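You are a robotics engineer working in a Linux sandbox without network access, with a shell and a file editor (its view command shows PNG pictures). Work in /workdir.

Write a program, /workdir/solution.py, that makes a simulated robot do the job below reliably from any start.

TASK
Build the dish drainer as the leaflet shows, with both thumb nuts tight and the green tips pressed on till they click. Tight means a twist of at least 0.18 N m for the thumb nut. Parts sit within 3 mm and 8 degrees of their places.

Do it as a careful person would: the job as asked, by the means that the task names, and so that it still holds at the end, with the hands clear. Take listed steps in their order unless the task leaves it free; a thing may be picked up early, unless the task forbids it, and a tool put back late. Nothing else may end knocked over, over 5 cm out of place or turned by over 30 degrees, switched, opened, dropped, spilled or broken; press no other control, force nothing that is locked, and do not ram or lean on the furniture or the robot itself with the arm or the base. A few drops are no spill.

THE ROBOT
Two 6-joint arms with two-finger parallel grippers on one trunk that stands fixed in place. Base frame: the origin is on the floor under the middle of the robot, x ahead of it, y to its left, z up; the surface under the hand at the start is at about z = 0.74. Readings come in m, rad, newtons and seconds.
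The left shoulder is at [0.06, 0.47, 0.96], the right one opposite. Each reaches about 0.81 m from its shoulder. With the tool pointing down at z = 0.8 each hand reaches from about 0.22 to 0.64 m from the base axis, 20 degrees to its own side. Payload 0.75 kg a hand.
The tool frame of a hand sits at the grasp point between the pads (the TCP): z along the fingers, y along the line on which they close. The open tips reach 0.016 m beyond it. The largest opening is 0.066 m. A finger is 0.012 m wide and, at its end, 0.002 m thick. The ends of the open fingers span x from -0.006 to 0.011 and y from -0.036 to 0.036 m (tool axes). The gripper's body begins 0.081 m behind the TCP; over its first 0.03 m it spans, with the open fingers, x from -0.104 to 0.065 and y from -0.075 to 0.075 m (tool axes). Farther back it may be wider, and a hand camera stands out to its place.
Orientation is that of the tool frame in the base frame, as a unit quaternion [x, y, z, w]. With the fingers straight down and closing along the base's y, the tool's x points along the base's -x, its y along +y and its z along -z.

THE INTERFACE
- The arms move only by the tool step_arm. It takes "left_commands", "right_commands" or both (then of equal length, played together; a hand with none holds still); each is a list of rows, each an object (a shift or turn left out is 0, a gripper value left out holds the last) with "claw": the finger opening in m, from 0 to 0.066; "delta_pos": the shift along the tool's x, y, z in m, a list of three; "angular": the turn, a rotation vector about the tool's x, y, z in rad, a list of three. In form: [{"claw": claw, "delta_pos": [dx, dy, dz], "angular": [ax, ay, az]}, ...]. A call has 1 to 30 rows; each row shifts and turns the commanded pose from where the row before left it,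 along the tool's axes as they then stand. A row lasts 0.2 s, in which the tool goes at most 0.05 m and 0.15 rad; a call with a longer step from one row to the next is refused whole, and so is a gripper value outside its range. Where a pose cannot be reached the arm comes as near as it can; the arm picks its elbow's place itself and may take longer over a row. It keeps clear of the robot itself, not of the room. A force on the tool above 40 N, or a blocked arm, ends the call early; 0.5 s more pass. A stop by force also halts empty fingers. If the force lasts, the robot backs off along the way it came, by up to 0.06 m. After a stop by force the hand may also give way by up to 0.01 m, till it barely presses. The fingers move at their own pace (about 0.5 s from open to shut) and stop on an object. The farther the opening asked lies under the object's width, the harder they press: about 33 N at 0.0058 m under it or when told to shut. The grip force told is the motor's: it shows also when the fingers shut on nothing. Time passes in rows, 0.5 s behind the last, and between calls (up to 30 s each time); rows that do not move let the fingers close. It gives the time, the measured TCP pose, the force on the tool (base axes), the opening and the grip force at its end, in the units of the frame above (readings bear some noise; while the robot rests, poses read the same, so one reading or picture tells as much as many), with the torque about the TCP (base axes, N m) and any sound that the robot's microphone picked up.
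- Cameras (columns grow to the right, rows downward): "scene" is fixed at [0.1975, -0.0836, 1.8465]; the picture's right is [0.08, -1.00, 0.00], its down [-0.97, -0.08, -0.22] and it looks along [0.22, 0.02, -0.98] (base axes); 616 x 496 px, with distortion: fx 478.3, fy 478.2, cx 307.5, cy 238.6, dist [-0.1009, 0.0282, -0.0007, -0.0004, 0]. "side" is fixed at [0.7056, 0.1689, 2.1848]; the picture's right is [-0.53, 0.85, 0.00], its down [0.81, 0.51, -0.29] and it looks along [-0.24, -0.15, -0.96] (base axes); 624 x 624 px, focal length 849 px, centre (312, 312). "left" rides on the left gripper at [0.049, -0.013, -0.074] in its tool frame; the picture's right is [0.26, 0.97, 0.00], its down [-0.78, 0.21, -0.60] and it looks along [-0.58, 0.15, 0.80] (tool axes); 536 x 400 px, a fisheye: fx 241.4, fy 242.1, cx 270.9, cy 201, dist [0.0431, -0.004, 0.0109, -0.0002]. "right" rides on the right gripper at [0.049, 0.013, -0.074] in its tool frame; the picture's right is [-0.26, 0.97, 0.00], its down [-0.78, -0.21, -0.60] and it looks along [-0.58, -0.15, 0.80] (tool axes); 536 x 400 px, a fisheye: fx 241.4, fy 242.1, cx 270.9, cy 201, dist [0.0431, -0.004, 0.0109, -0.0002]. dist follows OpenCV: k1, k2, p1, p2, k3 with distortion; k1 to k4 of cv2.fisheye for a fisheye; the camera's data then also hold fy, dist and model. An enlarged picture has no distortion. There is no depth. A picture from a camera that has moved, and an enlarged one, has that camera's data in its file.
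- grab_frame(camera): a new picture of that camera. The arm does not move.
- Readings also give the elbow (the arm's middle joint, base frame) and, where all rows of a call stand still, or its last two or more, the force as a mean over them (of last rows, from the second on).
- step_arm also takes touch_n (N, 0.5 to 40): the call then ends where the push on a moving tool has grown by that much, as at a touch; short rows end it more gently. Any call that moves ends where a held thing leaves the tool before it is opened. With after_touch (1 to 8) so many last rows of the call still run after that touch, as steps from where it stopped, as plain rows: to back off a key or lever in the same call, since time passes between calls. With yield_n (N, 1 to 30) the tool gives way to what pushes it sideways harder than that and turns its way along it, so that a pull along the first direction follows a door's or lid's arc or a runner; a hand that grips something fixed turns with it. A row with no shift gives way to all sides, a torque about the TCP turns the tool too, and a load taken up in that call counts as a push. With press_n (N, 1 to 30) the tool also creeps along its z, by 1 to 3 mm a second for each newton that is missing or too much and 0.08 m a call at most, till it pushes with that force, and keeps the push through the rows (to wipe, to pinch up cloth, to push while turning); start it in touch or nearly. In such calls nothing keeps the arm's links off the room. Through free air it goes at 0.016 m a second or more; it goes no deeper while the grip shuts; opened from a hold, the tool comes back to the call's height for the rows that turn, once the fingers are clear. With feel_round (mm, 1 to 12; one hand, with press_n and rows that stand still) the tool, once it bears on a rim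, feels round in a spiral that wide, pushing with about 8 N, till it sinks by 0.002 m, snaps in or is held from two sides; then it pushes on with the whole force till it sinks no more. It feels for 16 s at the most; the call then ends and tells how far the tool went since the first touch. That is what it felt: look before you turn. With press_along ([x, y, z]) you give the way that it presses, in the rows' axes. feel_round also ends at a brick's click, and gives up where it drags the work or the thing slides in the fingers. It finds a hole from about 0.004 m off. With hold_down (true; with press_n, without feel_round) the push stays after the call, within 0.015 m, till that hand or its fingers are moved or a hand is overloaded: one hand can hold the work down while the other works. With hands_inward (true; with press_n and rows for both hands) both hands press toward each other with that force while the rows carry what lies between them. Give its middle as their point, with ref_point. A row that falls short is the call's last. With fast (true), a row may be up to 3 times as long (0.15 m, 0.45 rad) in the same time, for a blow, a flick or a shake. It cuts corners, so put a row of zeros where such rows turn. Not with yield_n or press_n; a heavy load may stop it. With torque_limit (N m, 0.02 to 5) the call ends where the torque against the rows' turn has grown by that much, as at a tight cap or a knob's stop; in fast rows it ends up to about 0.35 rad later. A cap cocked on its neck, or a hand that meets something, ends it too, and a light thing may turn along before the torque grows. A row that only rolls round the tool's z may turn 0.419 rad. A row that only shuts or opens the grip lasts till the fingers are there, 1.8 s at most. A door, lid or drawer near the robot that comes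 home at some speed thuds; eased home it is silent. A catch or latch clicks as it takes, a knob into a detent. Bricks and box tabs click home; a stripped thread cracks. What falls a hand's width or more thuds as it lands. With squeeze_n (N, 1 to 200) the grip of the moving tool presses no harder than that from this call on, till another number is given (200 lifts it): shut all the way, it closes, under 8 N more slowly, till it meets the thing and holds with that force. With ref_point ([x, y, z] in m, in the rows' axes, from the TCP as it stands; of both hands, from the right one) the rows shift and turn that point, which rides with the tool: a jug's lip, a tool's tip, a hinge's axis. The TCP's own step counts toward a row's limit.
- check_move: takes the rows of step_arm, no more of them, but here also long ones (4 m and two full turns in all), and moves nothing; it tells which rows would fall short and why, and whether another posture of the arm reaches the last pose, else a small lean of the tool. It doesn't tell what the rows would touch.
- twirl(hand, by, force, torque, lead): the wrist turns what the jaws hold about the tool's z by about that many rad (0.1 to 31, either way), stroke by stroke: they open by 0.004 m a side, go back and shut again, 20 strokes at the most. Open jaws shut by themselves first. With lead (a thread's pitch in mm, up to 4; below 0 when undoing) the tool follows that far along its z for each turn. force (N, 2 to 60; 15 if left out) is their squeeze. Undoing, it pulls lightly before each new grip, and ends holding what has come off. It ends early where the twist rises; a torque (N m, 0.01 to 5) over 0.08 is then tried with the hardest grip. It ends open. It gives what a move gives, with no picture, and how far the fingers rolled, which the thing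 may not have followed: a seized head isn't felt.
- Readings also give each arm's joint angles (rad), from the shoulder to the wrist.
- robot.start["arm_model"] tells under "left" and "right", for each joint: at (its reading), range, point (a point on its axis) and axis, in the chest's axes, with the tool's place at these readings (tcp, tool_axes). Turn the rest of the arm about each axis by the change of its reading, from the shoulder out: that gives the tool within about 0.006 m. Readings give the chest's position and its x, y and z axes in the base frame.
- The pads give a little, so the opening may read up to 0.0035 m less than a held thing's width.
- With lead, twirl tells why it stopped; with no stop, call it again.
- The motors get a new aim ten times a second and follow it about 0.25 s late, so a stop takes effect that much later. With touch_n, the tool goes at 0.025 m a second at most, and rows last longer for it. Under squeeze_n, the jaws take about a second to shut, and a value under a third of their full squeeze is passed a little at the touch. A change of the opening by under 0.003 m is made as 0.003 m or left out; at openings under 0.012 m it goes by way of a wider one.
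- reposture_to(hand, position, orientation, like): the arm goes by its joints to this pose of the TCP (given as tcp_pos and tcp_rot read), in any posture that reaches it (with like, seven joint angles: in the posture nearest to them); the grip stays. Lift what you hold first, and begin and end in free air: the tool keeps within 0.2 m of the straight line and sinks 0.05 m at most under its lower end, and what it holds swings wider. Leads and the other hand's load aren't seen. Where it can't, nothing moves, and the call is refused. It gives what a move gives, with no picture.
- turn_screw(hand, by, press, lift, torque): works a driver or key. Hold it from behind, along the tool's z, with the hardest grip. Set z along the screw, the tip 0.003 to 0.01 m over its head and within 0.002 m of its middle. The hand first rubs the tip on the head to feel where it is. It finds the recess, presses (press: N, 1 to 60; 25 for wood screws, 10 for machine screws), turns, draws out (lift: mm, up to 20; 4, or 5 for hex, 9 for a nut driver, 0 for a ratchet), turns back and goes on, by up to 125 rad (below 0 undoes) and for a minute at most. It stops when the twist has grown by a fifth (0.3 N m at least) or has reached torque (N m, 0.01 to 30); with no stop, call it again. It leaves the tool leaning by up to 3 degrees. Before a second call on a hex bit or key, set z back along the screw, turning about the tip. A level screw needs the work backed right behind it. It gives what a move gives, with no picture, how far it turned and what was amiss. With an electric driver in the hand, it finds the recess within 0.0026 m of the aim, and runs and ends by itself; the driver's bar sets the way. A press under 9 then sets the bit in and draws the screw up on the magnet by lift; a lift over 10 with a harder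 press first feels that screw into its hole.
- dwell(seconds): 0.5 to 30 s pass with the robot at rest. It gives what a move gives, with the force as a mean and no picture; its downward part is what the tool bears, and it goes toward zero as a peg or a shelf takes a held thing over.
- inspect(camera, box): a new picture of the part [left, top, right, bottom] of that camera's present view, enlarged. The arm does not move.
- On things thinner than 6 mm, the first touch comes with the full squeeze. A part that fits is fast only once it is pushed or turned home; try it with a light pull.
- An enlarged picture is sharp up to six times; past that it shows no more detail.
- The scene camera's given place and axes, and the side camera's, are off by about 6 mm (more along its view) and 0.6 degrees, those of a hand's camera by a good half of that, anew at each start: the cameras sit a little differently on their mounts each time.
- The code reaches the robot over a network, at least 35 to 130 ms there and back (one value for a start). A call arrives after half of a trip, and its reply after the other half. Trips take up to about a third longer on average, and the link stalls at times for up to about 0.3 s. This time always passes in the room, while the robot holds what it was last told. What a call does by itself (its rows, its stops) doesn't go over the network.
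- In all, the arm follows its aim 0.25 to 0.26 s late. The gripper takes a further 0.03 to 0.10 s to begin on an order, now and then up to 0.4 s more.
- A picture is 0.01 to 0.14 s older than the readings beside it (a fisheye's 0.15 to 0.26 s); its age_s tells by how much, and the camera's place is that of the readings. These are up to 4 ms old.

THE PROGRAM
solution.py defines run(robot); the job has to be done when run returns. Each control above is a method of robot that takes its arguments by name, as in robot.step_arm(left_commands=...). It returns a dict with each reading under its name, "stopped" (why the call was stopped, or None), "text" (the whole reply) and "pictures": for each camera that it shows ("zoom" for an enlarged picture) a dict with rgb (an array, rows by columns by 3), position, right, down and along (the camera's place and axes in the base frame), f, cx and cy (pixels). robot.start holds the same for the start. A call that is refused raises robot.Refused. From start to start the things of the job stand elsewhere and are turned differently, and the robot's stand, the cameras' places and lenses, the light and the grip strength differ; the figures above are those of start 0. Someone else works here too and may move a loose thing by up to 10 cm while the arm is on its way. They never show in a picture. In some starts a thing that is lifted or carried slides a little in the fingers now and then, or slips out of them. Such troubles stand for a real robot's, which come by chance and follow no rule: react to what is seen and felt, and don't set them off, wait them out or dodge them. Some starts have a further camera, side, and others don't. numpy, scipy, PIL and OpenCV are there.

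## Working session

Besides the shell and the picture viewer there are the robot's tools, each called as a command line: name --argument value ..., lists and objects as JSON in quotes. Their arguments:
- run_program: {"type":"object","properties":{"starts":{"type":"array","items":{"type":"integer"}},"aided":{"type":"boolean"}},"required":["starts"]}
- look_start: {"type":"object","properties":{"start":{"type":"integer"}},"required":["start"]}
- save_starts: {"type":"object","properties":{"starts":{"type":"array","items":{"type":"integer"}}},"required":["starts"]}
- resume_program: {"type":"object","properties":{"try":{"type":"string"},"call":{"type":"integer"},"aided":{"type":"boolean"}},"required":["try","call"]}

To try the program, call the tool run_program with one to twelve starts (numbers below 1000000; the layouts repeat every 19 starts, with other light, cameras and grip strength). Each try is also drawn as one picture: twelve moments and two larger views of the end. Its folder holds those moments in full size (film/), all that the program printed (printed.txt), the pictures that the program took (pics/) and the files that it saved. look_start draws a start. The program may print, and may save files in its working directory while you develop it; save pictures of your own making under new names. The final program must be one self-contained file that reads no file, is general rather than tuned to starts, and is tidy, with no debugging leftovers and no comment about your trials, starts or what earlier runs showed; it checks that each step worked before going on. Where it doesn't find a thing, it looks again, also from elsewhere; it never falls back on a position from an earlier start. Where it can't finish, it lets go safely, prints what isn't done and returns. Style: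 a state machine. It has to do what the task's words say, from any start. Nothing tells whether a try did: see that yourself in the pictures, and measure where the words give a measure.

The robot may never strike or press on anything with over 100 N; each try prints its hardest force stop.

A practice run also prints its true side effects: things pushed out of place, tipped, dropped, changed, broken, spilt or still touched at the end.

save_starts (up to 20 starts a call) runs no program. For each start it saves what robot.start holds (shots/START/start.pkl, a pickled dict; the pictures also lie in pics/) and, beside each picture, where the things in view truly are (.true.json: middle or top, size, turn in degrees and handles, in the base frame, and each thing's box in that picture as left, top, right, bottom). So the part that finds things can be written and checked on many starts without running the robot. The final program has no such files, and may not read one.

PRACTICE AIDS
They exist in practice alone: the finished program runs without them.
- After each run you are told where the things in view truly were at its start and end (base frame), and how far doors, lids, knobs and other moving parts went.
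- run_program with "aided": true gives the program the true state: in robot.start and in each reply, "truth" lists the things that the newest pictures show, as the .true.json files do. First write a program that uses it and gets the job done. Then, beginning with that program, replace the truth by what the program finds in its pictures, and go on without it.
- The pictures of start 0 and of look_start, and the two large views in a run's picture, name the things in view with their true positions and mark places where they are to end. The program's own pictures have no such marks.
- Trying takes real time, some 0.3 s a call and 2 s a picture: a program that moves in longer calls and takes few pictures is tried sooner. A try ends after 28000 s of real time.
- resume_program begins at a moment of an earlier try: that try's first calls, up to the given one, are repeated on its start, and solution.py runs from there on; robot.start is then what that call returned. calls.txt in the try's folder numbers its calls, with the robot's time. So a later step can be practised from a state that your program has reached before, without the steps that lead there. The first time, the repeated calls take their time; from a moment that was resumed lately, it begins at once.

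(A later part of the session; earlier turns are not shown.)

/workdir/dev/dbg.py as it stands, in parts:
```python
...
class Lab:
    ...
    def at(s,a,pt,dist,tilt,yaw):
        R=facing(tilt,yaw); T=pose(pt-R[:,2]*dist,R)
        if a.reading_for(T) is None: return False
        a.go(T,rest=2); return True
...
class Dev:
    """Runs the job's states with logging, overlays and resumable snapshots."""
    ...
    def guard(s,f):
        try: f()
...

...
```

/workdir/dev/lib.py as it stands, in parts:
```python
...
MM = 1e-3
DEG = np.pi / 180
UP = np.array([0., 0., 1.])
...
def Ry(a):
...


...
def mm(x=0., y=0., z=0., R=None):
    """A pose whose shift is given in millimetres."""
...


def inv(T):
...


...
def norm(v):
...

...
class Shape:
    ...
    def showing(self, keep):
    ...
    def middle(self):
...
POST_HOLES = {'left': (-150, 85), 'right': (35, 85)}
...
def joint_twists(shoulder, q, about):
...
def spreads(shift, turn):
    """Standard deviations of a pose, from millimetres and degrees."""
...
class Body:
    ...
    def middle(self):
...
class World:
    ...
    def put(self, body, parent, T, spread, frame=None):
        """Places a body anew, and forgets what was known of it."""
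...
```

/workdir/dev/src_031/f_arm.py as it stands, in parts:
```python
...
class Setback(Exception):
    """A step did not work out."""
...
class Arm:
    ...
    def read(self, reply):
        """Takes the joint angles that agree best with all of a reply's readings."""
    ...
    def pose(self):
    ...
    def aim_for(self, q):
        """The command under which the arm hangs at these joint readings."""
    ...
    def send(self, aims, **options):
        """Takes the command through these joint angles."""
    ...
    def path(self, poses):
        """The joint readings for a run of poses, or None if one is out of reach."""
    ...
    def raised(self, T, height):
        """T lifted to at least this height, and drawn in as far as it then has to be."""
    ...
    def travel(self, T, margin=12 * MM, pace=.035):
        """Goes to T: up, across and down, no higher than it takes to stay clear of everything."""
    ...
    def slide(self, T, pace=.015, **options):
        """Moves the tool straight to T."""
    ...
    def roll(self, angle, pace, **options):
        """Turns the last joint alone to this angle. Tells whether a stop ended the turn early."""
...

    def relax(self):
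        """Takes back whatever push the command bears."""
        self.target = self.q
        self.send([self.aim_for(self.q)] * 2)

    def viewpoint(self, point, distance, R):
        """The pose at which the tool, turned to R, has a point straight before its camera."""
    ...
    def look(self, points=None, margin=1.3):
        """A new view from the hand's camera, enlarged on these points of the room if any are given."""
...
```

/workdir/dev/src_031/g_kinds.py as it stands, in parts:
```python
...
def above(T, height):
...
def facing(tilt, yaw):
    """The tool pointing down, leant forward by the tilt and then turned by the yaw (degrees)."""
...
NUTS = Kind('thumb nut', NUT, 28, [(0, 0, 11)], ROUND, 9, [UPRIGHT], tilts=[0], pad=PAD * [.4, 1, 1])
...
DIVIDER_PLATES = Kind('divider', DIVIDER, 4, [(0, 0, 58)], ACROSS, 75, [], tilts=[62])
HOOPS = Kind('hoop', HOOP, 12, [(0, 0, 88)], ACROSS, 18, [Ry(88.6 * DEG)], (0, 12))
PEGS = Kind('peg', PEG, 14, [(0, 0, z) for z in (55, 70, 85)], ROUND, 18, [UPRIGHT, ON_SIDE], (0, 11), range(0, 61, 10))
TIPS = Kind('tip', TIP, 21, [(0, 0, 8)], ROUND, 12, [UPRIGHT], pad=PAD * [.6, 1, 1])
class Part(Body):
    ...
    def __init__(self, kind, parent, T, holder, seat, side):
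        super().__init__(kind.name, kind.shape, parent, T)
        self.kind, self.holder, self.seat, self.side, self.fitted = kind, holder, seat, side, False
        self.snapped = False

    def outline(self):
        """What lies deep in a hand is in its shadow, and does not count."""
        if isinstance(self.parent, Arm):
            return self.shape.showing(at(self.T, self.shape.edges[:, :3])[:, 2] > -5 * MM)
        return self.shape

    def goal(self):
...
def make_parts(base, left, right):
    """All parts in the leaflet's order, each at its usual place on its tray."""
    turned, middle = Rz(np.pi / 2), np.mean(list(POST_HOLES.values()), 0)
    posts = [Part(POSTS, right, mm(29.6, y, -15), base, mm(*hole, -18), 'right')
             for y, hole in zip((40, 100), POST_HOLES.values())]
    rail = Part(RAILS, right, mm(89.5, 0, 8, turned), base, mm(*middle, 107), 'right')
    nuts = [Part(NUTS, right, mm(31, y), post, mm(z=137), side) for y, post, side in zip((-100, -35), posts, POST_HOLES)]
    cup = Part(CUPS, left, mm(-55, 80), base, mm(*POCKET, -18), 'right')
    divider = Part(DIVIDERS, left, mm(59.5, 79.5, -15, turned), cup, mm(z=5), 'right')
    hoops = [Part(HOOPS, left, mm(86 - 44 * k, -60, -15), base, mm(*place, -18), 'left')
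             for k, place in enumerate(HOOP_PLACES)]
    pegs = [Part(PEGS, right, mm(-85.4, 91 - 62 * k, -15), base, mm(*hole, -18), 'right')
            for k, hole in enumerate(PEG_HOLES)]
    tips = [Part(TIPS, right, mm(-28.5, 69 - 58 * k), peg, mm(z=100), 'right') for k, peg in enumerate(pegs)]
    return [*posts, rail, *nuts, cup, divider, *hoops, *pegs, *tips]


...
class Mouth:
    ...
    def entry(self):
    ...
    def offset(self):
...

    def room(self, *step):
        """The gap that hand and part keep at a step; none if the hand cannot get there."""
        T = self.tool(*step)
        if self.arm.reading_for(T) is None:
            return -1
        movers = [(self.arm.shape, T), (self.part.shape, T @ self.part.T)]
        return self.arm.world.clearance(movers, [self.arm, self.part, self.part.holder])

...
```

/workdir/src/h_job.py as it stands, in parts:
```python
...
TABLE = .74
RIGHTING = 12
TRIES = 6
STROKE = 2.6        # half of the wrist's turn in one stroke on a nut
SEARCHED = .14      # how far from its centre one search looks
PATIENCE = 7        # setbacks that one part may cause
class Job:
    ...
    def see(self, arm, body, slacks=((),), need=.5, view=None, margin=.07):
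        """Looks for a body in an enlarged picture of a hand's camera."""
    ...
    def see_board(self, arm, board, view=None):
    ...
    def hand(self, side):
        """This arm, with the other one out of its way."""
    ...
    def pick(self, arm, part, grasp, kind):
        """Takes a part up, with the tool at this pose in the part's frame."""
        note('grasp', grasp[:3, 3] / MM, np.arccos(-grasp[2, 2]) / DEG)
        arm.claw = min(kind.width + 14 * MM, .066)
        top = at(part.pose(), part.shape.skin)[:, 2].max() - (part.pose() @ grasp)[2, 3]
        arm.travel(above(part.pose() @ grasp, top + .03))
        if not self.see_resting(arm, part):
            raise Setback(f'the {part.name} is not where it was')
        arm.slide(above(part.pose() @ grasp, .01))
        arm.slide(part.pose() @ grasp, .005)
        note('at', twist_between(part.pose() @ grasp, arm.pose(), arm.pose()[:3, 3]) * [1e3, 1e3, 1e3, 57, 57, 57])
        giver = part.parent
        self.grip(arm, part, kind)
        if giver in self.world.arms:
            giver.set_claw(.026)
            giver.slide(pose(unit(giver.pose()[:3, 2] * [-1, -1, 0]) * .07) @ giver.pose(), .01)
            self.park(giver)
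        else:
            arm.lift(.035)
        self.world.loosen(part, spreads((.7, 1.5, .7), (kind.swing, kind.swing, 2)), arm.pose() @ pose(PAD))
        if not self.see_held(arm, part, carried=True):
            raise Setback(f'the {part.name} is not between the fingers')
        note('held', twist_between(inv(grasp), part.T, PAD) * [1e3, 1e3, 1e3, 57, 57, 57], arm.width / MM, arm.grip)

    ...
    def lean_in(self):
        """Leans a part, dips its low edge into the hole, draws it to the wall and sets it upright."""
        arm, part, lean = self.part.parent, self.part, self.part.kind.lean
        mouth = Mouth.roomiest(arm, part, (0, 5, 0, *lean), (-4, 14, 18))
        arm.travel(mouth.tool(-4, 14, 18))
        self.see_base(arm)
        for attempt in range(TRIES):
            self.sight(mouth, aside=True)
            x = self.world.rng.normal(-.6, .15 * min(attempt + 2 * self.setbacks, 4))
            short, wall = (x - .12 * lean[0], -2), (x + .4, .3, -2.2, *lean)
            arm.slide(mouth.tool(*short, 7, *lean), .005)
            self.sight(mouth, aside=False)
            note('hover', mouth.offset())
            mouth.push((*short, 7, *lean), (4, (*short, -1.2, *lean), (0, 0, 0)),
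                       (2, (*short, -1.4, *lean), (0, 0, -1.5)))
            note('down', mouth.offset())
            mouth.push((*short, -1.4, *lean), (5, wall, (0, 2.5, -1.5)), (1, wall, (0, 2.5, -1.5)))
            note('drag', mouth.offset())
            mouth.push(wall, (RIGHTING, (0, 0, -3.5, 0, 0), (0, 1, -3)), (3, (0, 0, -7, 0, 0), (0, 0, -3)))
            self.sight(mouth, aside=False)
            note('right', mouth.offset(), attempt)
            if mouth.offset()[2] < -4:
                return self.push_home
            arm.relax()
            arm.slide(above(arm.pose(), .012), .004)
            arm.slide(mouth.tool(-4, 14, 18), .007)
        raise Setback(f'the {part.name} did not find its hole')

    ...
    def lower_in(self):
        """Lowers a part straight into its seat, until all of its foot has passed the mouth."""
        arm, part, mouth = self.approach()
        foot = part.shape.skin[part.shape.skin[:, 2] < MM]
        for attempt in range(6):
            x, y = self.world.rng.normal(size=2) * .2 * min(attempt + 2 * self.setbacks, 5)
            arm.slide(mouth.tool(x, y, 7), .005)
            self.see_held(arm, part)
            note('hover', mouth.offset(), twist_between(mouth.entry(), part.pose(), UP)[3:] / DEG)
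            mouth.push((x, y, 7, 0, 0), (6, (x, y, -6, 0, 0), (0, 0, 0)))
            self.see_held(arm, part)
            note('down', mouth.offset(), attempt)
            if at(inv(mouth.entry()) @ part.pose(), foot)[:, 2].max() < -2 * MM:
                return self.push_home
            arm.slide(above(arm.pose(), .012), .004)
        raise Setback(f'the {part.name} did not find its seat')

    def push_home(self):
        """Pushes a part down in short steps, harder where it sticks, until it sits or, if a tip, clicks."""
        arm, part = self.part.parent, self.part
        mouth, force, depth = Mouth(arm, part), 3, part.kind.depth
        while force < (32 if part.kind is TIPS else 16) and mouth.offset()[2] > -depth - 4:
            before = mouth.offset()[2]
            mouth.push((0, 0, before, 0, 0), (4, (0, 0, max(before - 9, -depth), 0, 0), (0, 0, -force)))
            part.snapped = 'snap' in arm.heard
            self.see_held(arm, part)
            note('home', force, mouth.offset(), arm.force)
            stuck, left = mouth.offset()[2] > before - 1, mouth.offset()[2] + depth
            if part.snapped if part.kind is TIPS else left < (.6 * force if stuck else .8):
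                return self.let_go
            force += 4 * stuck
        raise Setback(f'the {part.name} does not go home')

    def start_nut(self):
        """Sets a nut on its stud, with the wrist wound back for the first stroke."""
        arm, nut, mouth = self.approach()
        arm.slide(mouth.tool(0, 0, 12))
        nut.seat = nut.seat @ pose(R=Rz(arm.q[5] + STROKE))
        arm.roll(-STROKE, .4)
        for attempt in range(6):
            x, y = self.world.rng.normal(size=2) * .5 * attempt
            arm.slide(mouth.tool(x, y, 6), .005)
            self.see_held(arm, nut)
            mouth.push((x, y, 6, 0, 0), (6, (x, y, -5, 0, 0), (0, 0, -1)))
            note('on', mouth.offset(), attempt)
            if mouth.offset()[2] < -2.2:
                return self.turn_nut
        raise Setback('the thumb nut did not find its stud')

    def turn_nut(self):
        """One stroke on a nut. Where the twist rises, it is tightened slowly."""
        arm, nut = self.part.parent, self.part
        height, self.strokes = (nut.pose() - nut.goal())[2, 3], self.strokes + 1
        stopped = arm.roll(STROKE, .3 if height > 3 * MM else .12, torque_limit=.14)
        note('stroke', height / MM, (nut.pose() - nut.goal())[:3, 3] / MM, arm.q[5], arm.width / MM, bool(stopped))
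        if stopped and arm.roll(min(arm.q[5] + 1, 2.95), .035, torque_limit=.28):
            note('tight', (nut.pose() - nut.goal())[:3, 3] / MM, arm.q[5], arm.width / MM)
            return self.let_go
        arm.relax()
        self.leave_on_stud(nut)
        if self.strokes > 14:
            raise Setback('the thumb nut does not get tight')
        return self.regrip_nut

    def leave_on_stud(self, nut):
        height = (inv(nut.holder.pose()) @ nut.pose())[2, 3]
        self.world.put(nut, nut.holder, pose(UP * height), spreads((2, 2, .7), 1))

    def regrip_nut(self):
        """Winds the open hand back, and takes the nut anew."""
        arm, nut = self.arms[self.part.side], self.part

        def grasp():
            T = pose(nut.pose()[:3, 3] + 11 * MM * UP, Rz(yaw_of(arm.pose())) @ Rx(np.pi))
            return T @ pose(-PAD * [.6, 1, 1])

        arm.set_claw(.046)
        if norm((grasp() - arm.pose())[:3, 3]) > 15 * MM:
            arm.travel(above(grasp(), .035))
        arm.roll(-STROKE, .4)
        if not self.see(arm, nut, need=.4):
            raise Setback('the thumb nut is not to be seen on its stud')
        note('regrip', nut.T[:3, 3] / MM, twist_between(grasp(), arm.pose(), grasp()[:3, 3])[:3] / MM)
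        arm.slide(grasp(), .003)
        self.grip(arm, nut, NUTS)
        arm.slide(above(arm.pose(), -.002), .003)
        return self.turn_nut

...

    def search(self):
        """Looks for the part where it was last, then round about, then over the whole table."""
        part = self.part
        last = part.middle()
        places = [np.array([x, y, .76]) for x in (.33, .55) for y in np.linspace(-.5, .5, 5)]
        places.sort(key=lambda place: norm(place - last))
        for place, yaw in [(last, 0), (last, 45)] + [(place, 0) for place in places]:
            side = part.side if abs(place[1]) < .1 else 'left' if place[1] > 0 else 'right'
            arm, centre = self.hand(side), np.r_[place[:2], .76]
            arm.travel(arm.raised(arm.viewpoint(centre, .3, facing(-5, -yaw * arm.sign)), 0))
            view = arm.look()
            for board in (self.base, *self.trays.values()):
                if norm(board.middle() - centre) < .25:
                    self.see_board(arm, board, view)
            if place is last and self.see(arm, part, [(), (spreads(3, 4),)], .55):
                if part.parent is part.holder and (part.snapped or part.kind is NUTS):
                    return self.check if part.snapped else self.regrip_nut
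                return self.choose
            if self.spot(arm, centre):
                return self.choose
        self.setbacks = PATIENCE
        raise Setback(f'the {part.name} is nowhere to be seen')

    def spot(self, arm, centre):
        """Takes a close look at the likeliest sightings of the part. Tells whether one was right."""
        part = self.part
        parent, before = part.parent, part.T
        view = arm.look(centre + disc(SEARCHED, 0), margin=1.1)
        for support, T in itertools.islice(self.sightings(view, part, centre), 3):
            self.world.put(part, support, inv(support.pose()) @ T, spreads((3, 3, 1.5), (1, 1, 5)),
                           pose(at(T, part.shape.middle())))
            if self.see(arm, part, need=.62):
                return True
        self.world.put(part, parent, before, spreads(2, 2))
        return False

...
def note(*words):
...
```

```bash
cd /workdir; python3 - <<'E'
def sub(p,*pairs):
    s=open(p).read()
    for a,b in pairs:
        assert s.count(a)==1,(p,a,s.count(a)); s=s.replace(a,b)
    open(p,'w').write(s)
sub('src/h_job.py',
("RIGHTING = 12\nTRIES = 6\n",""),("range(TRIES)","range(6)"),("(RIGHTING, (0, 0, -3.5, 0, 0), (0, 1, -3)), (3,","(14, (0, 0, -3.5, 0, 0), (0, 1, -3)), (4,"),
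("""        foot = part.shape.skin[part.shape.skin[:, 2] < MM]
        for attempt in range(6):
            x, y = self.world.rng.normal(size=2) * .2 * min(attempt + 2 * self.setbacks, 5)
""","""        for attempt in range(4):
            x, y = self.world.rng.normal(size=2) * .2 * min(attempt + 2 * self.setbacks, 5)
"""),
("(6, (x, y, -6, 0, 0), (0, 0, 0)))","(9, (x, y, -6, 0, 0), (0, 0, 0)))"),
("            if at(inv(mouth.entry()) @ part.pose(), foot)[:, 2].max() < -2 * MM:","            if mouth.sunk() > 2:"),
("""            stuck, left = mouth.offset()[2] > before - 1, mouth.offset()[2] + depth
            if part.snapped if part.kind is TIPS else left < (.6 * force if stuck else .8):
                return self.let_go
""","""            stuck, left = mouth.offset()[2] > before - 1, depth - mouth.sunk()
            if part.snapped if part.kind is TIPS else left < (min(1 + .4 * force, 4) if stuck else 1):
                return self.let_go
            if mouth.sunk() < 1:
                break
"""),
("""        for attempt in range(6):
            x, y = self.world.rng.normal(size=2) * .5 * attempt
""","""        for attempt in range(4):
            x, y = self.world.rng.normal(size=2) * .5 * attempt
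"""),
("(6, (x, y, -5, 0, 0), (0, 0, -1)))","(8, (x, y, -5, 0, 0), (0, 0, -1)))"),
("            if mouth.offset()[2] < -2.2:\n","            if mouth.offset()[2] < -1.2:\n                self.strokes = 0\n"),
("""        height, self.strokes = (nut.pose() - nut.goal())[2, 3], self.strokes + 1
        stopped = arm.roll(STROKE, .3 if height > 3 * MM else .12, torque_limit=.14)
        note('stroke', height / MM,""","""        stopped = arm.roll(STROKE, .3 if self.thread_left() > 2.5 * MM else .12, torque_limit=.14)
        self.strokes += 1
        note('stroke', self.thread_left() / MM,"""),
("""    def leave_on_stud(self, nut):
        height = (inv(nut.holder.pose()) @ nut.pose())[2, 3]
        self.world.put(nut, nut.holder, pose(UP * height), spreads((2, 2, .7), 1))
""","""    def thread_left(self):
        return max(THREAD - self.strokes * PITCH * STROKE / np.pi, 0)

    def leave_on_stud(self, nut):
        self.world.put(nut, nut.holder, above(nut.seat, self.thread_left()), spreads((2, 2, 1), 1))
"""),
("SEARCHED = .14 ","THREAD = 6.5 * MM   # how far a nut runs down its stud\nPITCH = 1 * MM\nSEARCHED = .14 "),
("if not self.see(arm, nut, need=.4):","if not self.see(arm, nut, [(), (spreads(3, 1),)], .45):"),
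("        arm.slide(above(arm.pose(), -.002), .003)\n        return self.turn_nut","        arm.relax(press=3)\n        return self.turn_nut"),
("        giver = part.parent\n","        giver = part.parent\n        if giver not in self.world.arms:\n            part.origin = giver, part.T\n"),
)
sub('src/f_arm.py',
('''    def relax(self):
        """Takes back whatever push the command bears."""
        self.target = self.q
        self.send([self.aim_for(self.q)] * 2)
''','''    def relax(self, press=0):
        """Takes back whatever push the command bears, but for a downward force."""
        load = -press * joint_twists(self.shoulder, self.q, self.pose()[:3, 3])[2]
        self.target = self.q
        self.send([self.aim_for(self.q) + self.GIVE * load] * 2)
'''))
sub('src/g_kinds.py',
("        self.snapped = False\n","        self.origin, self.snapped = (parent, T), False\n"),
('''        """What lies deep in a hand is in its shadow, and does not count."""
        if isinstance(self.parent, Arm):
            return self.shape.showing(at(self.T, self.shape.edges[:, :3])[:, 2] > -5 * MM)
''','''        """What lies deep between the fingers is in their shadow, and does not count."""
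        if isinstance(self.parent, Arm):
            x, _, z = at(self.T, self.shape.edges[:, :3]).T
            return self.shape.showing((z > -5 * MM) | (x > 25 * MM))
'''),
('''base, mm(*hole, -18), 'right')
             for y, hole in zip((40, 100), POST_HOLES.values())]''','''base, mm(*hole, -18), side)
             for y, (side, hole) in zip((40, 100), POST_HOLES.items())]'''),
("18, [Ry(88.6 * DEG)], (0, 12))","18, [Ry(88.6 * DEG)], (0, 10))"),
('''    def room(self, *step):''','''    def sunk(self):
        """How far the highest point of the part's foot lies below the mouth."""
        foot = self.part.shape.skin[self.part.shape.skin[:, 2] < .1 * MM]
        return -at(inv(self.entry()) @ self.part.pose(), foot)[:, 2].max() / MM

    def room(self, *step):'''))
s=open('src/h_job.py').read()
a=s.index("    def search(self):"); b=s.index("    def spot(self")
s=s[:a]+'''    def search(self):
        """Looks for the part where it was last and where it came from, then over the whole table."""
        part, last = self.part, self.part.middle()
        for parent, T in (part.parent, part.T), part.origin:
            self.world.put(part, parent, T, spreads(1.5, 1.5))
            if self.see(self.view_from_above(part.middle(), 0), part, [(), (spreads(3, 4),)], .55):
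                if parent is part.holder and (part.snapped or part.kind is NUTS):
                    return self.check if part.snapped else self.regrip_nut
                return self.choose
        places = [np.array([x, y, .76]) for x in (.33, .55) for y in np.linspace(-.5, .5, 5)]
        places.sort(key=lambda place: norm(place - last))
        for place, yaw in [(last, 0), (last, 45)] + [(place, 0) for place in places]:
            if self.spot(self.view_from_above(place, yaw), np.r_[place[:2], .76]):
                return self.choose
        self.setbacks = PATIENCE
        raise Setback(f'the {part.name} is nowhere to be seen')

    def view_from_above(self, place, yaw):
        """Brings the nearer hand's camera over a place, and measures the boards about it."""
        side = self.part.side if abs(place[1]) < .1 else 'left' if place[1] > 0 else 'right'
        arm, centre = self.hand(side), np.r_[place[:2], .76]
        arm.travel(arm.raised(arm.viewpoint(centre, .3, facing(-5, -yaw * arm.sign)), 0))
        view = arm.look()
        for board in (self.base, *self.trays.values()):
            if norm(board.middle() - centre) < .25:
                self.see_board(arm, board, view)
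        return arm

'''+s[b:]
open('src/h_job.py','w').write(s)
E
dev/build.sh
cat > solution.py <<'E'
import sys; sys.path.insert(0,'/workdir/dev')
from dbg import *
def run(robot):
    d=Dev(robot); d.guard(d.go)
E
```

```text
built 1674 lines, import 0.7s
```

run_program --starts '[20,36,30,31,33,37,22,26,29,19,21,27]'

```text
start 20: the program ran to its end; ended at 1236 s after 755 calls; force stops 0; side effects: none; picture: runs/033_start20/film.png
truly, at the start (base frame, m): dish drainer base middle [0.4, 0.015, 0.752], turned -92.0 degrees; plate hoop middle [0.368, 0.415, 0.793], turned -90.0 degrees; plate hoop middle [0.368, 0.371, 0.793], turned -90.0 degrees; plate hoop middle [0.368, 0.327, 0.793], turned -90.0 degrees; plate hoop middle [0.368, 0.283, 0.793], turned -90.0 degrees; plate hoop middle [0.368, 0.239, 0.793], turned -90.0 degrees; bottle peg middle [0.335, -0.248, 0.801], turned -90.0 degrees; bottle peg middle [0.397, -0.248, 0.801], turned -90.0 degrees; bottle peg middle [0.459, -0.248, 0.801], turned -90.0 degrees; bottle peg middle [0.521, -0.247, 0.801], turned -90.0 degrees; rail post middle [0.53, -0.362, 0.818], turned -90.0 degrees; rail post middle [0.47, -0.363, 0.818], turned -90.0 degrees; cloth rail middle [0.43, -0.423, 0.774], turned 0.0 degrees; cutlery cup middle [0.508, 0.38, 0.8], turned -90.0 degrees; cup divider middle [0.505, 0.265, 0.795], turned 0.0 degrees; peg tip middle [0.325, -0.305, 0.771], turned -90.0 degrees
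truly, at the end (base frame, m): dish drainer base middle [0.4, 0.011, 0.752], turned -93.0 degrees; plate hoop middle [0.378, 0.158, 0.795], turned -93.0 degrees; plate hoop middle [0.376, 0.123, 0.795], turned -93.0 degrees; plate hoop middle [0.374, 0.088, 0.795], turned -93.0 degrees; plate hoop middle [0.372, 0.053, 0.795], turned -93.0 degrees; plate hoop middle [0.37, 0.018, 0.795], turned -94.0 degrees; bottle peg middle [0.311, -0.114, 0.803], turned -81.0 degrees; bottle peg middle [0.316, -0.034, 0.803], turned -65.0 degrees; bottle peg middle [0.378, -0.118, 0.803], turned -63.0 degrees; bottle peg middle [0.383, -0.037, 0.803], turned -64.0 degrees; rail post middle [0.483, -0.028, 0.82], turned -6.0 degrees; rail post middle [0.493, 0.157, 0.82], turned 84.0 degrees; cloth rail middle [0.489, 0.064, 0.878], turned 87.0 degrees; cutlery cup middle [0.459, -0.107, 0.787], turned -93.0 degrees; cup divider middle [0.458, -0.108, 0.802], turned -94.0 degrees; peg tip middle [0.311, -0.114, 0.859], turned -64.0 degrees

start 36: the program ran to its end; ended at 1336 s after 781 calls; force stops 0; side effects: none; picture: runs/033_start36/film.png
truly, at the start (base frame, m): dish drainer base middle [0.415, -0.054, 0.752], turned -89.0 degrees; plate hoop middle [0.38, 0.361, 0.793], turned -91.0 degrees; plate hoop middle [0.38, 0.317, 0.793], turned -91.0 degrees; plate hoop middle [0.379, 0.273, 0.793], turned -91.0 degrees; plate hoop middle [0.378, 0.229, 0.793], turned -91.0 degrees; plate hoop middle [0.377, 0.185, 0.793], turned -91.0 degrees; bottle peg middle [0.323, -0.313, 0.801], turned -82.0 degrees; bottle peg middle [0.384, -0.304, 0.801], turned -82.0 degrees; bottle peg middle [0.445, -0.295, 0.801], turned -82.0 degrees;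 bottle peg middle [0.507, -0.286, 0.801], turned -82.0 degrees; rail post middle [0.532, -0.399, 0.818], turned -82.0 degrees; rail post middle [0.473, -0.407, 0.818], turned -82.0 degrees; cloth rail middle [0.442, -0.473, 0.774], turned 8.0 degrees; cutlery cup middle [0.52, 0.324, 0.8], turned -91.0 degrees; cup divider middle [0.515, 0.209, 0.795], turned -1.0 degrees; peg tip middle [0.321, -0.371, 0.771], turned -82.0 degrees
truly, at the end (base frame, m): dish drainer base middle [0.41, -0.05, 0.752], turned -87.0 degrees; plate hoop middle [0.373, 0.094, 0.795], turned -87.0 degrees; plate hoop middle [0.374, 0.059, 0.795], turned -87.0 degrees; plate hoop middle [0.376, 0.024, 0.795], turned -87.0 degrees; plate hoop middle [0.378, -0.011, 0.795], turned -87.0 degrees; plate hoop middle [0.379, -0.046, 0.795], turned -87.0 degrees; bottle peg middle [0.334, -0.183, 0.803], turned -55.0 degrees; bottle peg middle [0.331, -0.103, 0.803], turned -55.0 degrees; bottle peg middle [0.401, -0.18, 0.803], turned -72.0 degrees; bottle peg middle [0.397, -0.1, 0.803], turned -55.0 degrees; rail post middle [0.496, -0.081, 0.82], turned -1.0 degrees; rail post middle [0.488, 0.104, 0.82], turned 90.0 degrees; cloth rail middle [0.492, 0.012, 0.878], turned 93.0 degrees; cutlery cup middle [0.48, -0.162, 0.787], turned -87.0 degrees; cup divider middle [0.48, -0.163, 0.802], turned -88.0 degrees; peg tip middle [0.334, -0.183, 0.859], turned -57.0 degrees

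start 30: the program ran to its end; ended at 1259 s after 762 calls; force stops 0; side effects: none; picture: runs/033_start30/film.png
truly, at the start (base frame, m): dish drainer base middle [0.456, -0.05, 0.752], turned -95.0 degrees; plate hoop middle [0.425, 0.376, 0.793], turned -93.0 degrees; plate hoop middle [0.423, 0.332, 0.793], turned -93.0 degrees; plate hoop middle [0.42, 0.288, 0.793], turned -93.0 degrees; plate hoop middle [0.418, 0.244, 0.793], turned -93.0 degrees; plate hoop middle [0.415, 0.2, 0.793], turned -93.0 degrees; bottle peg middle [0.365, -0.294, 0.801], turned -94.0 degrees; bottle peg middle [0.426, -0.298, 0.801], turned -94.0 degrees; bottle peg middle [0.488, -0.302, 0.801], turned -94.0 degrees; bottle peg middle [0.55, -0.306, 0.801], turned -94.0 degrees; rail post middle [0.552, -0.421, 0.818], turned -94.0 degrees; rail post middle [0.492, -0.417, 0.818], turned -94.0 degrees; cloth rail middle [0.448, -0.475, 0.774], turned -4.0 degrees; cutlery cup middle [0.563, 0.333, 0.8], turned -93.0 degrees; cup divider middle [0.554, 0.218, 0.795], turned -3.0 degrees; peg tip middle [0.351, -0.35, 0.771], turned -94.0 degrees
truly, at the end (base frame, m): dish drainer base middle [0.453, -0.055, 0.752], turned -98.0 degrees; plate hoop middle [0.444, 0.092, 0.795], turned -98.0 degrees; plate hoop middle [0.439, 0.058, 0.795], turned -98.0 degrees; plate hoop middle [0.434, 0.023, 0.795], turned -98.0 degrees; plate hoop middle [0.429, -0.011, 0.795], turned -98.0 degrees; plate hoop middle [0.424, -0.046, 0.795], turned -98.0 degrees; bottle peg middle [0.353, -0.172, 0.803], turned -70.0 degrees; bottle peg middle [0.365, -0.093, 0.803], turned -70.0 degrees; bottle peg middle [0.42, -0.182, 0.803], turned -86.0 degrees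; bottle peg middle [0.431, -0.102, 0.803], turned -53.0 degrees; rail post middle [0.532, -0.103, 0.82], turned -11.0 degrees; rail post middle [0.559, 0.081, 0.82], turned 79.0 degrees; cloth rail middle [0.546, -0.011, 0.878], turned 82.0 degrees; cutlery cup middle [0.501, -0.179, 0.787], turned -98.0 degrees; cup divider middle [0.5, -0.179, 0.802], turned -99.0 degrees; peg tip middle [0.353, -0.172, 0.859], turned -69.0 degrees

start 31: the program ran to its end; ended at 1244 s after 752 calls; force stops 0; side effects: none; picture: runs/033_start31/film.png
truly, at the start (base frame, m): dish drainer base middle [0.424, -0.002, 0.752], turned -96.0 degrees; plate hoop middle [0.368, 0.415, 0.793], turned -90.0 degrees; plate hoop middle [0.368, 0.371, 0.793], turned -90.0 degrees; plate hoop middle [0.368, 0.327, 0.793], turned -90.0 degrees; plate hoop middle [0.368, 0.283, 0.793], turned -90.0 degrees; plate hoop middle [0.368, 0.239, 0.793], turned -90.0 degrees; bottle peg middle [0.303, -0.245, 0.801], turned -90.0 degrees; bottle peg middle [0.365, -0.246, 0.801], turned -90.0 degrees; bottle peg middle [0.427, -0.246, 0.801], turned -90.0 degrees; bottle peg middle [0.489, -0.246, 0.801], turned -90.0 degrees; rail post middle [0.498, -0.361, 0.818], turned -90.0 degrees; rail post middle [0.438, -0.361, 0.818], turned -90.0 degrees; cloth rail middle [0.398, -0.421, 0.774], turned 0.0 degrees; cutlery cup middle [0.508, 0.38, 0.8], turned -90.0 degrees; cup divider middle [0.505, 0.265, 0.795], turned 0.0 degrees; peg tip middle [0.293, -0.302, 0.771], turned -90.0 degrees
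truly, at the end (base frame, m): dish drainer base middle [0.419, 0.001, 0.752], turned -95.0 degrees; plate hoop middle [0.4, 0.148, 0.795], turned -94.0 degrees; plate hoop middle [0.398, 0.11, 0.795], turned -95.0 degrees; plate hoop middle [0.395, 0.078, 0.795], turned -94.0 degrees; plate hoop middle [0.392, 0.043, 0.795], turned -95.0 degrees; plate hoop middle [0.389, 0.008, 0.795], turned -95.0 degrees; bottle peg middle [0.327, -0.122, 0.803], turned -79.0 degrees; bottle peg middle [0.333, -0.042, 0.803], turned -81.0 degrees; bottle peg middle [0.394, -0.127, 0.803], turned -66.0 degrees; bottle peg middle [0.4, -0.047, 0.803], turned -65.0 degrees; rail post middle [0.501, -0.041, 0.82], turned -8.0 degrees; rail post middle [0.516, 0.144, 0.82], turned 82.0 degrees; cloth rail middle [0.509, 0.051, 0.878], turned 86.0 degrees; cutlery cup middle [0.475, -0.119, 0.787], turned -95.0 degrees; cup divider middle [0.475, -0.12, 0.802], turned -95.0 degrees; peg tip middle [0.327, -0.122, 0.858], turned -82.0 degrees

start 33: the program ran to its end; ended at 967 s after 501 calls; force stops 0; side effects: none; picture: runs/033_start33/film.png
truly, at the start (base frame, m): dish drainer base middle [0.481, 0.002, 0.752], turned -97.0 degrees; plate hoop middle [0.476, 0.426, 0.793], turned -92.0 degrees; plate hoop middle [0.474, 0.382, 0.793], turned -92.0 degrees; plate hoop middle [0.473, 0.338, 0.793], turned -92.0 degrees; plate hoop middle [0.471, 0.294, 0.793], turned -92.0 degrees; plate hoop middle [0.47, 0.25, 0.793], turned -92.0 degrees; bottle peg middle [0.438, -0.239, 0.801], turned -89.0 degrees; bottle peg middle [0.5, -0.237, 0.801], turned -89.0 degrees; bottle peg middle [0.562, -0.236, 0.801], turned -89.0 degrees; bottle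 peg middle [0.624, -0.234, 0.801], turned -89.0 degrees; rail post middle [0.636, -0.349, 0.818], turned -89.0 degrees; rail post middle [0.576, -0.35, 0.818], turned -89.0 degrees; cloth rail middle [0.538, -0.411, 0.774], turned 1.0 degrees; cutlery cup middle [0.615, 0.386, 0.8], turned -92.0 degrees; cup divider middle [0.608, 0.271, 0.795], turned -2.0 degrees; peg tip middle [0.43, -0.296, 0.771], turned -89.0 degrees
truly, at the end (base frame, m): dish drainer base middle [0.361, 0.001, 0.752], turned -103.0 degrees; plate hoop middle [0.476, 0.426, 0.793], turned -92.0 degrees; plate hoop middle [0.474, 0.382, 0.793], turned -92.0 degrees; plate hoop middle [0.473, 0.338, 0.793], turned -92.0 degrees; plate hoop middle [0.471, 0.294, 0.793], turned -92.0 degrees; plate hoop middle [0.47, 0.25, 0.793], turned -92.0 degrees; bottle peg middle [0.438, -0.239, 0.801], turned -89.0 degrees; bottle peg middle [0.5, -0.237, 0.801], turned -89.0 degrees; bottle peg middle [0.562, -0.236, 0.801], turned -89.0 degrees; bottle peg middle [0.624, -0.234, 0.801], turned -89.0 degrees; rail post middle [0.436, -0.053, 0.82], turned -16.0 degrees; rail post middle [0.478, 0.128, 0.82], turned 75.0 degrees; cloth rail middle [0.457, 0.037, 0.878], turned 78.0 degrees; cutlery cup middle [0.401, -0.126, 0.787], turned -103.0 degrees; cup divider middle [0.387, -0.122, 0.85], turned -99.0 degrees; peg tip middle [0.43, -0.296, 0.771], turned -89.0 degrees
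Setback in push_home: the divider does not go home
Setback in check: the divider is not to be seen in its place
Setback in search: the divider is nowhere to be seen

start 37: the program ran to its end; ended at 1353 s after 835 calls; force stops 0; side effects: none; picture: runs/033_start37/film.png
truly, at the start (base frame, m): dish drainer base middle [0.5, -0.042, 0.752], turned -98.0 degrees; plate hoop middle [0.428, 0.369, 0.793], turned -92.0 degrees; plate hoop middle [0.427, 0.325, 0.793], turned -92.0 degrees; plate hoop middle [0.426, 0.281, 0.793], turned -92.0 degrees; plate hoop middle [0.425, 0.237, 0.793], turned -92.0 degrees; plate hoop middle [0.423, 0.193, 0.793], turned -92.0 degrees; bottle peg middle [0.388, -0.295, 0.801], turned -91.0 degrees; bottle peg middle [0.45, -0.295, 0.801], turned -91.0 degrees; bottle peg middle [0.512, -0.296, 0.801], turned -91.0 degrees; bottle peg middle [0.574, -0.297, 0.801], turned -91.0 degrees; rail post middle [0.582, -0.412, 0.818], turned -91.0 degrees; rail post middle [0.522, -0.411, 0.818], turned -91.0 degrees; cloth rail middle [0.481, -0.471, 0.774], turned -1.0 degrees; cutlery cup middle [0.567, 0.33, 0.8], turned -92.0 degrees; cup divider middle [0.561, 0.216, 0.795], turned -2.0 degrees; peg tip middle [0.378, -0.352, 0.771], turned -91.0 degrees
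truly, at the end (base frame, m): dish drainer base middle [0.497, -0.04, 0.752], turned -98.0 degrees; plate hoop middle [0.486, 0.107, 0.795], turned -97.0 degrees; plate hoop middle [0.481, 0.073, 0.795], turned -98.0 degrees; plate hoop middle [0.477, 0.038, 0.795], turned -97.0 degrees; plate hoop middle [0.472, 0.003, 0.795], turned -97.0 degrees; plate hoop middle [0.467, -0.031, 0.795], turned -98.0 degrees; bottle peg middle [0.398, -0.158, 0.803], turned -71.0 degrees; bottle peg middle [0.409, -0.078, 0.803], turned -67.0 degrees; bottle peg middle [0.465, -0.167, 0.803], turned -86.0 degrees; bottle peg middle [0.475, -0.088, 0.803], turned -51.0 degrees; rail post middle [0.576, -0.087, 0.82], turned -10.0 degrees; rail post middle [0.601, 0.097, 0.82], turned 80.0 degrees; cloth rail middle [0.589, 0.005, 0.878], turned 83.0 degrees; cutlery cup middle [0.546, -0.162, 0.787], turned -98.0 degrees; cup divider middle [0.546, -0.163, 0.802], turned -98.0 degrees; peg tip middle [0.398, -0.158, 0.858], turned -67.0 degrees
Setback in fetch: the thumb nut is not where it was
Setback in check: the thumb nut is 4.8 mm and 0 degrees off its place
Setback in check: the base is not to be seen

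start 22: the program ran to its end; ended at 1250 s after 766 calls; force stops 0; side effects: none; picture: runs/033_start22/film.png
truly, at the start (base frame, m): dish drainer base middle [0.466, 0.003, 0.752], turned -91.0 degrees; plate hoop middle [0.368, 0.415, 0.793], turned -90.0 degrees; plate hoop middle [0.368, 0.371, 0.793], turned -90.0 degrees; plate hoop middle [0.368, 0.327, 0.793], turned -90.0 degrees; plate hoop middle [0.368, 0.283, 0.793], turned -90.0 degrees; plate hoop middle [0.368, 0.239, 0.793], turned -90.0 degrees; bottle peg middle [0.315, -0.236, 0.801], turned -94.0 degrees; bottle peg middle [0.377, -0.24, 0.801], turned -94.0 degrees; bottle peg middle [0.438, -0.244, 0.801], turned -94.0 degrees; bottle peg middle [0.5, -0.247, 0.801], turned -94.0 degrees; rail post middle [0.502, -0.363, 0.818], turned -94.0 degrees; rail post middle [0.442, -0.359, 0.818], turned -94.0 degrees; cloth rail middle [0.399, -0.416, 0.774], turned -4.0 degrees; cutlery cup middle [0.508, 0.38, 0.8], turned -90.0 degrees; cup divider middle [0.505, 0.265, 0.795], turned 0.0 degrees; peg tip middle [0.301, -0.292, 0.771], turned -94.0 degrees
truly, at the end (base frame, m): dish drainer base middle [0.468, -0.006, 0.752], turned -93.0 degrees; plate hoop middle [0.446, 0.138, 0.795], turned -93.0 degrees; plate hoop middle [0.444, 0.106, 0.795], turned -93.0 degrees; plate hoop middle [0.442, 0.071, 0.795], turned -93.0 degrees; plate hoop middle [0.44, 0.036, 0.795], turned -93.0 degrees; plate hoop middle [0.438, 0.001, 0.795], turned -93.0 degrees; bottle peg middle [0.38, -0.131, 0.803], turned -92.0 degrees; bottle peg middle [0.384, -0.051, 0.803], turned -77.0 degrees; bottle peg middle [0.447, -0.135, 0.803], turned -82.0 degrees; bottle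 peg middle [0.451, -0.055, 0.803], turned -79.0 degrees; rail post middle [0.551, -0.046, 0.82], turned -6.0 degrees; rail post middle [0.561, 0.139, 0.82], turned 84.0 degrees; cloth rail middle [0.557, 0.047, 0.878], turned 87.0 degrees; cutlery cup middle [0.527, -0.124, 0.787], turned -93.0 degrees; cup divider middle [0.527, -0.124, 0.802], turned -94.0 degrees; peg tip middle [0.38, -0.131, 0.858], turned -94.0 degrees

start 26: the program ran to its end; ended at 1317 s after 768 calls; force stops 0; side effects: none; picture: runs/033_start26/film.png
truly, at the start (base frame, m): dish drainer base middle [0.447, -0.104, 0.752], turned -94.0 degrees; plate hoop middle [0.418, 0.315, 0.793], turned -90.0 degrees; plate hoop middle [0.418, 0.271, 0.793], turned -90.0 degrees; plate hoop middle [0.418, 0.227, 0.793], turned -90.0 degrees; plate hoop middle [0.418, 0.183, 0.793], turned -90.0 degrees; plate hoop middle [0.418, 0.139, 0.793], turned -90.0 degrees; bottle peg middle [0.381, -0.348, 0.801], turned -90.0 degrees; bottle peg middle [0.443, -0.348, 0.801], turned -90.0 degrees; bottle peg middle [0.505, -0.348, 0.801], turned -90.0 degrees; bottle peg middle [0.567, -0.348, 0.801], turned -90.0 degrees; rail post middle [0.576, -0.463, 0.818], turned -90.0 degrees; rail post middle [0.516, -0.463, 0.818], turned -90.0 degrees; cloth rail middle [0.476, -0.523, 0.774], turned 0.0 degrees; cutlery cup middle [0.558, 0.28, 0.8], turned -90.0 degrees; cup divider middle [0.555, 0.165, 0.795], turned 0.0 degrees; peg tip middle [0.371, -0.405, 0.771], turned -90.0 degrees
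truly, at the end (base frame, m): dish drainer base middle [0.444, -0.1, 0.752], turned -91.0 degrees; plate hoop middle [0.417, 0.045, 0.795], turned -91.0 degrees; plate hoop middle [0.416, 0.01, 0.795], turned -91.0 degrees; plate hoop middle [0.415, -0.025, 0.795], turned -91.0 degrees; plate hoop middle [0.414, -0.06, 0.795], turned -91.0 degrees; plate hoop middle [0.414, -0.098, 0.795], turned -91.0 degrees; bottle peg middle [0.359, -0.228, 0.803], turned -73.0 degrees; bottle peg middle [0.361, -0.148, 0.803], turned -58.0 degrees; bottle peg middle [0.426, -0.23, 0.803], turned -76.0 degrees; bottle peg middle [0.428, -0.15, 0.803], turned -16.0 degrees; rail post middle [0.528, -0.138, 0.82], turned -94.0 degrees; rail post middle [0.533, 0.048, 0.82], turned 86.0 degrees; cloth rail middle [0.531, -0.044, 0.878], turned 89.0 degrees; cutlery cup middle [0.507, -0.217, 0.787], turned -91.0 degrees; cup divider middle [0.506, -0.217, 0.802], turned -91.0 degrees; peg tip middle [0.359, -0.228, 0.858], turned -75.0 degrees

start 29: the program ran to its end; ended at 826 s after 474 calls; force stops 0; side effects: none; picture: runs/033_start29/film.png
truly, at the start (base frame, m): dish drainer base middle [0.449, -0.042, 0.752], turned -93.0 degrees; plate hoop middle [0.37, 0.366, 0.793], turned -83.0 degrees; plate hoop middle [0.375, 0.323, 0.793], turned -83.0 degrees; plate hoop middle [0.381, 0.279, 0.793], turned -83.0 degrees; plate hoop middle [0.386, 0.235, 0.793], turned -83.0 degrees; plate hoop middle [0.392, 0.192, 0.793], turned -83.0 degrees; bottle peg middle [0.34, -0.305, 0.801], turned -90.0 degrees; bottle peg middle [0.402, -0.305, 0.801], turned -90.0 degrees; bottle peg middle [0.464, -0.305, 0.801], turned -90.0 degrees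; bottle peg middle [0.526, -0.304, 0.801], turned -90.0 degrees; rail post middle [0.536, -0.419, 0.818], turned -90.0 degrees; rail post middle [0.476, -0.419, 0.818], turned -90.0 degrees; cloth rail middle [0.436, -0.48, 0.774], turned 0.0 degrees; cutlery cup middle [0.513, 0.349, 0.8], turned -83.0 degrees; cup divider middle [0.524, 0.234, 0.795], turned 7.0 degrees; peg tip middle [0.331, -0.362, 0.771], turned -90.0 degrees
truly, at the end (base frame, m): dish drainer base middle [0.362, -0.033, 0.752], turned -94.0 degrees; plate hoop middle [0.37, 0.366, 0.793], turned -83.0 degrees; plate hoop middle [0.375, 0.323, 0.793], turned -83.0 degrees; plate hoop middle [0.381, 0.279, 0.793], turned -83.0 degrees; plate hoop middle [0.386, 0.235, 0.793], turned -83.0 degrees; plate hoop middle [0.392, 0.192, 0.793], turned -83.0 degrees; bottle peg middle [0.34, -0.305, 0.801], turned -90.0 degrees; bottle peg middle [0.402, -0.305, 0.801], turned -90.0 degrees; bottle peg middle [0.464, -0.305, 0.801], turned -90.0 degrees; bottle peg middle [0.526, -0.304, 0.801], turned -90.0 degrees; rail post middle [0.444, -0.073, 0.834], turned -7.0 degrees; rail post middle [0.456, 0.112, 0.833], turned 83.0 degrees; cloth rail middle [0.45, 0.019, 0.891], turned 87.0 degrees; cutlery cup middle [0.513, 0.349, 0.8], turned -83.0 degrees; cup divider middle [0.524, 0.234, 0.795], turned 7.0 degrees; peg tip middle [0.331, -0.362, 0.771], turned -90.0 degrees
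Setback in check: the thumb nut is 6.3 mm and 1 degrees off its place
Setback in check: the thumb nut is 6.5 mm and 1 degrees off its place
Setback in check: the thumb nut is 11.9 mm and 5 degrees off its place
Setback in check: the thumb nut is 12.1 mm and 6 degrees off its place
Setback in check: the thumb nut is 10.8 mm and 3 degrees off its place
Setback in check: the thumb nut is 9.2 mm and 1 degrees off its place
Setback in check: the thumb nut is 11.0 mm and 5 degrees off its place
Setback in check: the thumb nut is 14.2 mm and 1 degrees off its place

start 19: the program ran to its end; ended at 1261 s after 770 calls; force stops 0; side effects: none; picture: runs/033_start19/film.png
truly, at the start (base frame, m): dish drainer base middle [0.457, 0.007, 0.752], turned -87.0 degrees; plate hoop middle [0.418, 0.415, 0.793], turned -90.0 degrees; plate hoop middle [0.418, 0.371, 0.793], turned -90.0 degrees; plate hoop middle [0.418, 0.327, 0.793], turned -90.0 degrees; plate hoop middle [0.418, 0.283, 0.793], turned -90.0 degrees; plate hoop middle [0.418, 0.239, 0.793], turned -90.0 degrees; bottle peg middle [0.354, -0.245, 0.801], turned -88.0 degrees; bottle peg middle [0.416, -0.243, 0.801], turned -88.0 degrees; bottle peg middle [0.478, -0.24, 0.801], turned -88.0 degrees; bottle peg middle [0.54, -0.238, 0.801], turned -88.0 degrees; rail post middle [0.553, -0.352, 0.818], turned -88.0 degrees; rail post middle [0.493, -0.355, 0.818], turned -88.0 degrees; cloth rail middle [0.456, -0.416, 0.774], turned 2.0 degrees; cutlery cup middle [0.558, 0.38, 0.8], turned -90.0 degrees; cup divider middle [0.555, 0.265, 0.795], turned 0.0 degrees; peg tip middle [0.346, -0.303, 0.771], turned -88.0 degrees
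truly, at the end (base frame, m): dish drainer base middle [0.457, 0.006, 0.752], turned -87.0 degrees; plate hoop middle [0.42, 0.149, 0.795], turned -87.0 degrees; plate hoop middle [0.421, 0.115, 0.795], turned -87.0 degrees; plate hoop middle [0.423, 0.08, 0.795], turned -87.0 degrees; plate hoop middle [0.425, 0.042, 0.795], turned -87.0 degrees; plate hoop middle [0.426, 0.009, 0.795], turned -87.0 degrees; bottle peg middle [0.382, -0.128, 0.803], turned -74.0 degrees; bottle peg middle [0.378, -0.048, 0.803], turned -73.0 degrees; bottle peg middle [0.449, -0.124, 0.803], turned -74.0 degrees; bottle peg middle [0.445, -0.044, 0.803], turned -54.0 degrees; rail post middle [0.544, -0.025, 0.82], turned -1.0 degrees; rail post middle [0.535, 0.16, 0.82], turned 90.0 degrees; cloth rail middle [0.54, 0.068, 0.878], turned 93.0 degrees; cutlery cup middle [0.528, -0.106, 0.787], turned -87.0 degrees; cup divider middle [0.528, -0.106, 0.802], turned -88.0 degrees; peg tip middle [0.382, -0.128, 0.859], turned -75.0 degrees
Setback in fetch: stopped in row 9 (left hand): the held thing left the tool; the commanded pose is now the measured one

start 21: the program ran to its end; ended at 1262 s after 768 calls; force stops 0; side effects: none; picture: runs/033_start21/film.png
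truly, at the start (base frame, m): dish drainer base middle [0.4, 0.008, 0.752], turned -83.0 degrees; plate hoop middle [0.381, 0.426, 0.793], turned -94.0 degrees; plate hoop middle [0.378, 0.382, 0.793], turned -94.0 degrees; plate hoop middle [0.375, 0.338, 0.793], turned -94.0 degrees; plate hoop middle [0.372, 0.294, 0.793], turned -94.0 degrees; plate hoop middle [0.369, 0.25, 0.793], turned -94.0 degrees; bottle peg middle [0.333, -0.23, 0.801], turned -90.0 degrees; bottle peg middle [0.395, -0.23, 0.801], turned -90.0 degrees; bottle peg middle [0.457, -0.23, 0.801], turned -90.0 degrees; bottle peg middle [0.519, -0.23, 0.801], turned -90.0 degrees; rail post middle [0.528, -0.345, 0.818], turned -90.0 degrees; rail post middle [0.468, -0.345, 0.818], turned -90.0 degrees; cloth rail middle [0.428, -0.405, 0.774], turned 0.0 degrees; cutlery cup middle [0.518, 0.382, 0.8], turned -94.0 degrees; cup divider middle [0.508, 0.267, 0.795], turned -4.0 degrees; peg tip middle [0.323, -0.287, 0.771], turned -90.0 degrees
truly, at the end (base frame, m): dish drainer base middle [0.403, 0.005, 0.752], turned -83.0 degrees; plate hoop middle [0.356, 0.146, 0.795], turned -83.0 degrees; plate hoop middle [0.36, 0.111, 0.795], turned -83.0 degrees; plate hoop middle [0.364, 0.073, 0.795], turned -83.0 degrees; plate hoop middle [0.368, 0.041, 0.795], turned -83.0 degrees; plate hoop middle [0.372, 0.006, 0.795], turned -83.0 degrees; bottle peg middle [0.336, -0.133, 0.803], turned -84.0 degrees; bottle peg middle [0.327, -0.054, 0.803], turned -71.0 degrees; bottle peg middle [0.403, -0.126, 0.803], turned -72.0 degrees; bottle peg middle [0.394, -0.046, 0.803], turned -72.0 degrees; rail post middle [0.491, -0.021, 0.82], turned 5.0 degrees; rail post middle [0.47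, 0.164, 0.82], turned 95.0 degrees; cloth rail middle [0.481, 0.071, 0.878], turned 96.0 degrees; cutlery cup middle [0.481, -0.102, 0.787], turned -83.0 degrees; cup divider middle [0.48, -0.103, 0.802], turned -83.0 degrees; peg tip middle [0.336, -0.133, 0.858], turned -66.0 degrees
Setback in stand: stopped in row 24 (right hand): the held thing left the tool; the commanded pose is now the measured one

start 27: the program ran to its end; ended at 824 s after 465 calls; force stops 0; side effects: none; picture: runs/033_start27/film.png
truly, at the start (base frame, m): dish drainer base middle [0.45, -0.046, 0.752], turned -83.0 degrees; plate hoop middle [0.418, 0.365, 0.793], turned -90.0 degrees; plate hoop middle [0.418, 0.321, 0.793], turned -90.0 degrees; plate hoop middle [0.418, 0.277, 0.793], turned -90.0 degrees; plate hoop middle [0.418, 0.233, 0.793], turned -90.0 degrees; plate hoop middle [0.418, 0.189, 0.793], turned -90.0 degrees; bottle peg middle [0.383, -0.28, 0.801], turned -90.0 degrees; bottle peg middle [0.445, -0.28, 0.801], turned -90.0 degrees; bottle peg middle [0.507, -0.28, 0.801], turned -90.0 degrees; bottle peg middle [0.569, -0.28, 0.801], turned -90.0 degrees; rail post middle [0.578, -0.395, 0.818], turned -90.0 degrees; rail post middle [0.518, -0.395, 0.818], turned -90.0 degrees; cloth rail middle [0.478, -0.455, 0.774], turned 0.0 degrees; cutlery cup middle [0.558, 0.33, 0.8], turned -90.0 degrees; cup divider middle [0.555, 0.215, 0.795], turned 0.0 degrees; peg tip middle [0.373, -0.337, 0.771], turned -90.0 degrees
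truly, at the end (base frame, m): dish drainer base middle [0.363, -0.029, 0.752], turned -91.0 degrees; plate hoop middle [0.418, 0.365, 0.793], turned -90.0 degrees; plate hoop middle [0.418, 0.321, 0.793], turned -90.0 degrees; plate hoop middle [0.418, 0.277, 0.793], turned -90.0 degrees; plate hoop middle [0.418, 0.233, 0.793], turned -90.0 degrees; plate hoop middle [0.418, 0.189, 0.793], turned -90.0 degrees; bottle peg middle [0.383, -0.28, 0.801], turned -90.0 degrees; bottle peg middle [0.445, -0.28, 0.801], turned -90.0 degrees; bottle peg middle [0.507, -0.28, 0.801], turned -90.0 degrees; bottle peg middle [0.569, -0.28, 0.801], turned -90.0 degrees; rail post middle [0.447, -0.064, 0.824], turned -4.0 degrees; rail post middle [0.449, 0.121, 0.822], turned 87.0 degrees; cloth rail middle [0.448, 0.03, 0.881], turned 89.0 degrees; cutlery cup middle [0.558, 0.33, 0.8], turned -90.0 degrees; cup divider middle [0.555, 0.215, 0.795], turned 0.0 degrees; peg tip middle [0.373, -0.337, 0.771], turned -90.0 degrees
Setback in check: the thumb nut is 6.2 mm and 4 degrees off its place
Setback in check: the thumb nut is 10.1 mm and 3 degrees off its place
Setback in check: the thumb nut is 9.1 mm and 3 degrees off its place
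Setback in check: the thumb nut is 11.0 mm and 2 degrees off its place
Setback in check: the thumb nut is 7.4 mm and 4 degrees off its place
Setback in check: the thumb nut is 9.2 mm and 5 degrees off its place
Setback in check: the thumb nut is 8.4 mm and 3 degrees off its place
Setback in check: the thumb nut is 5.6 mm and 1 degrees off its place
```

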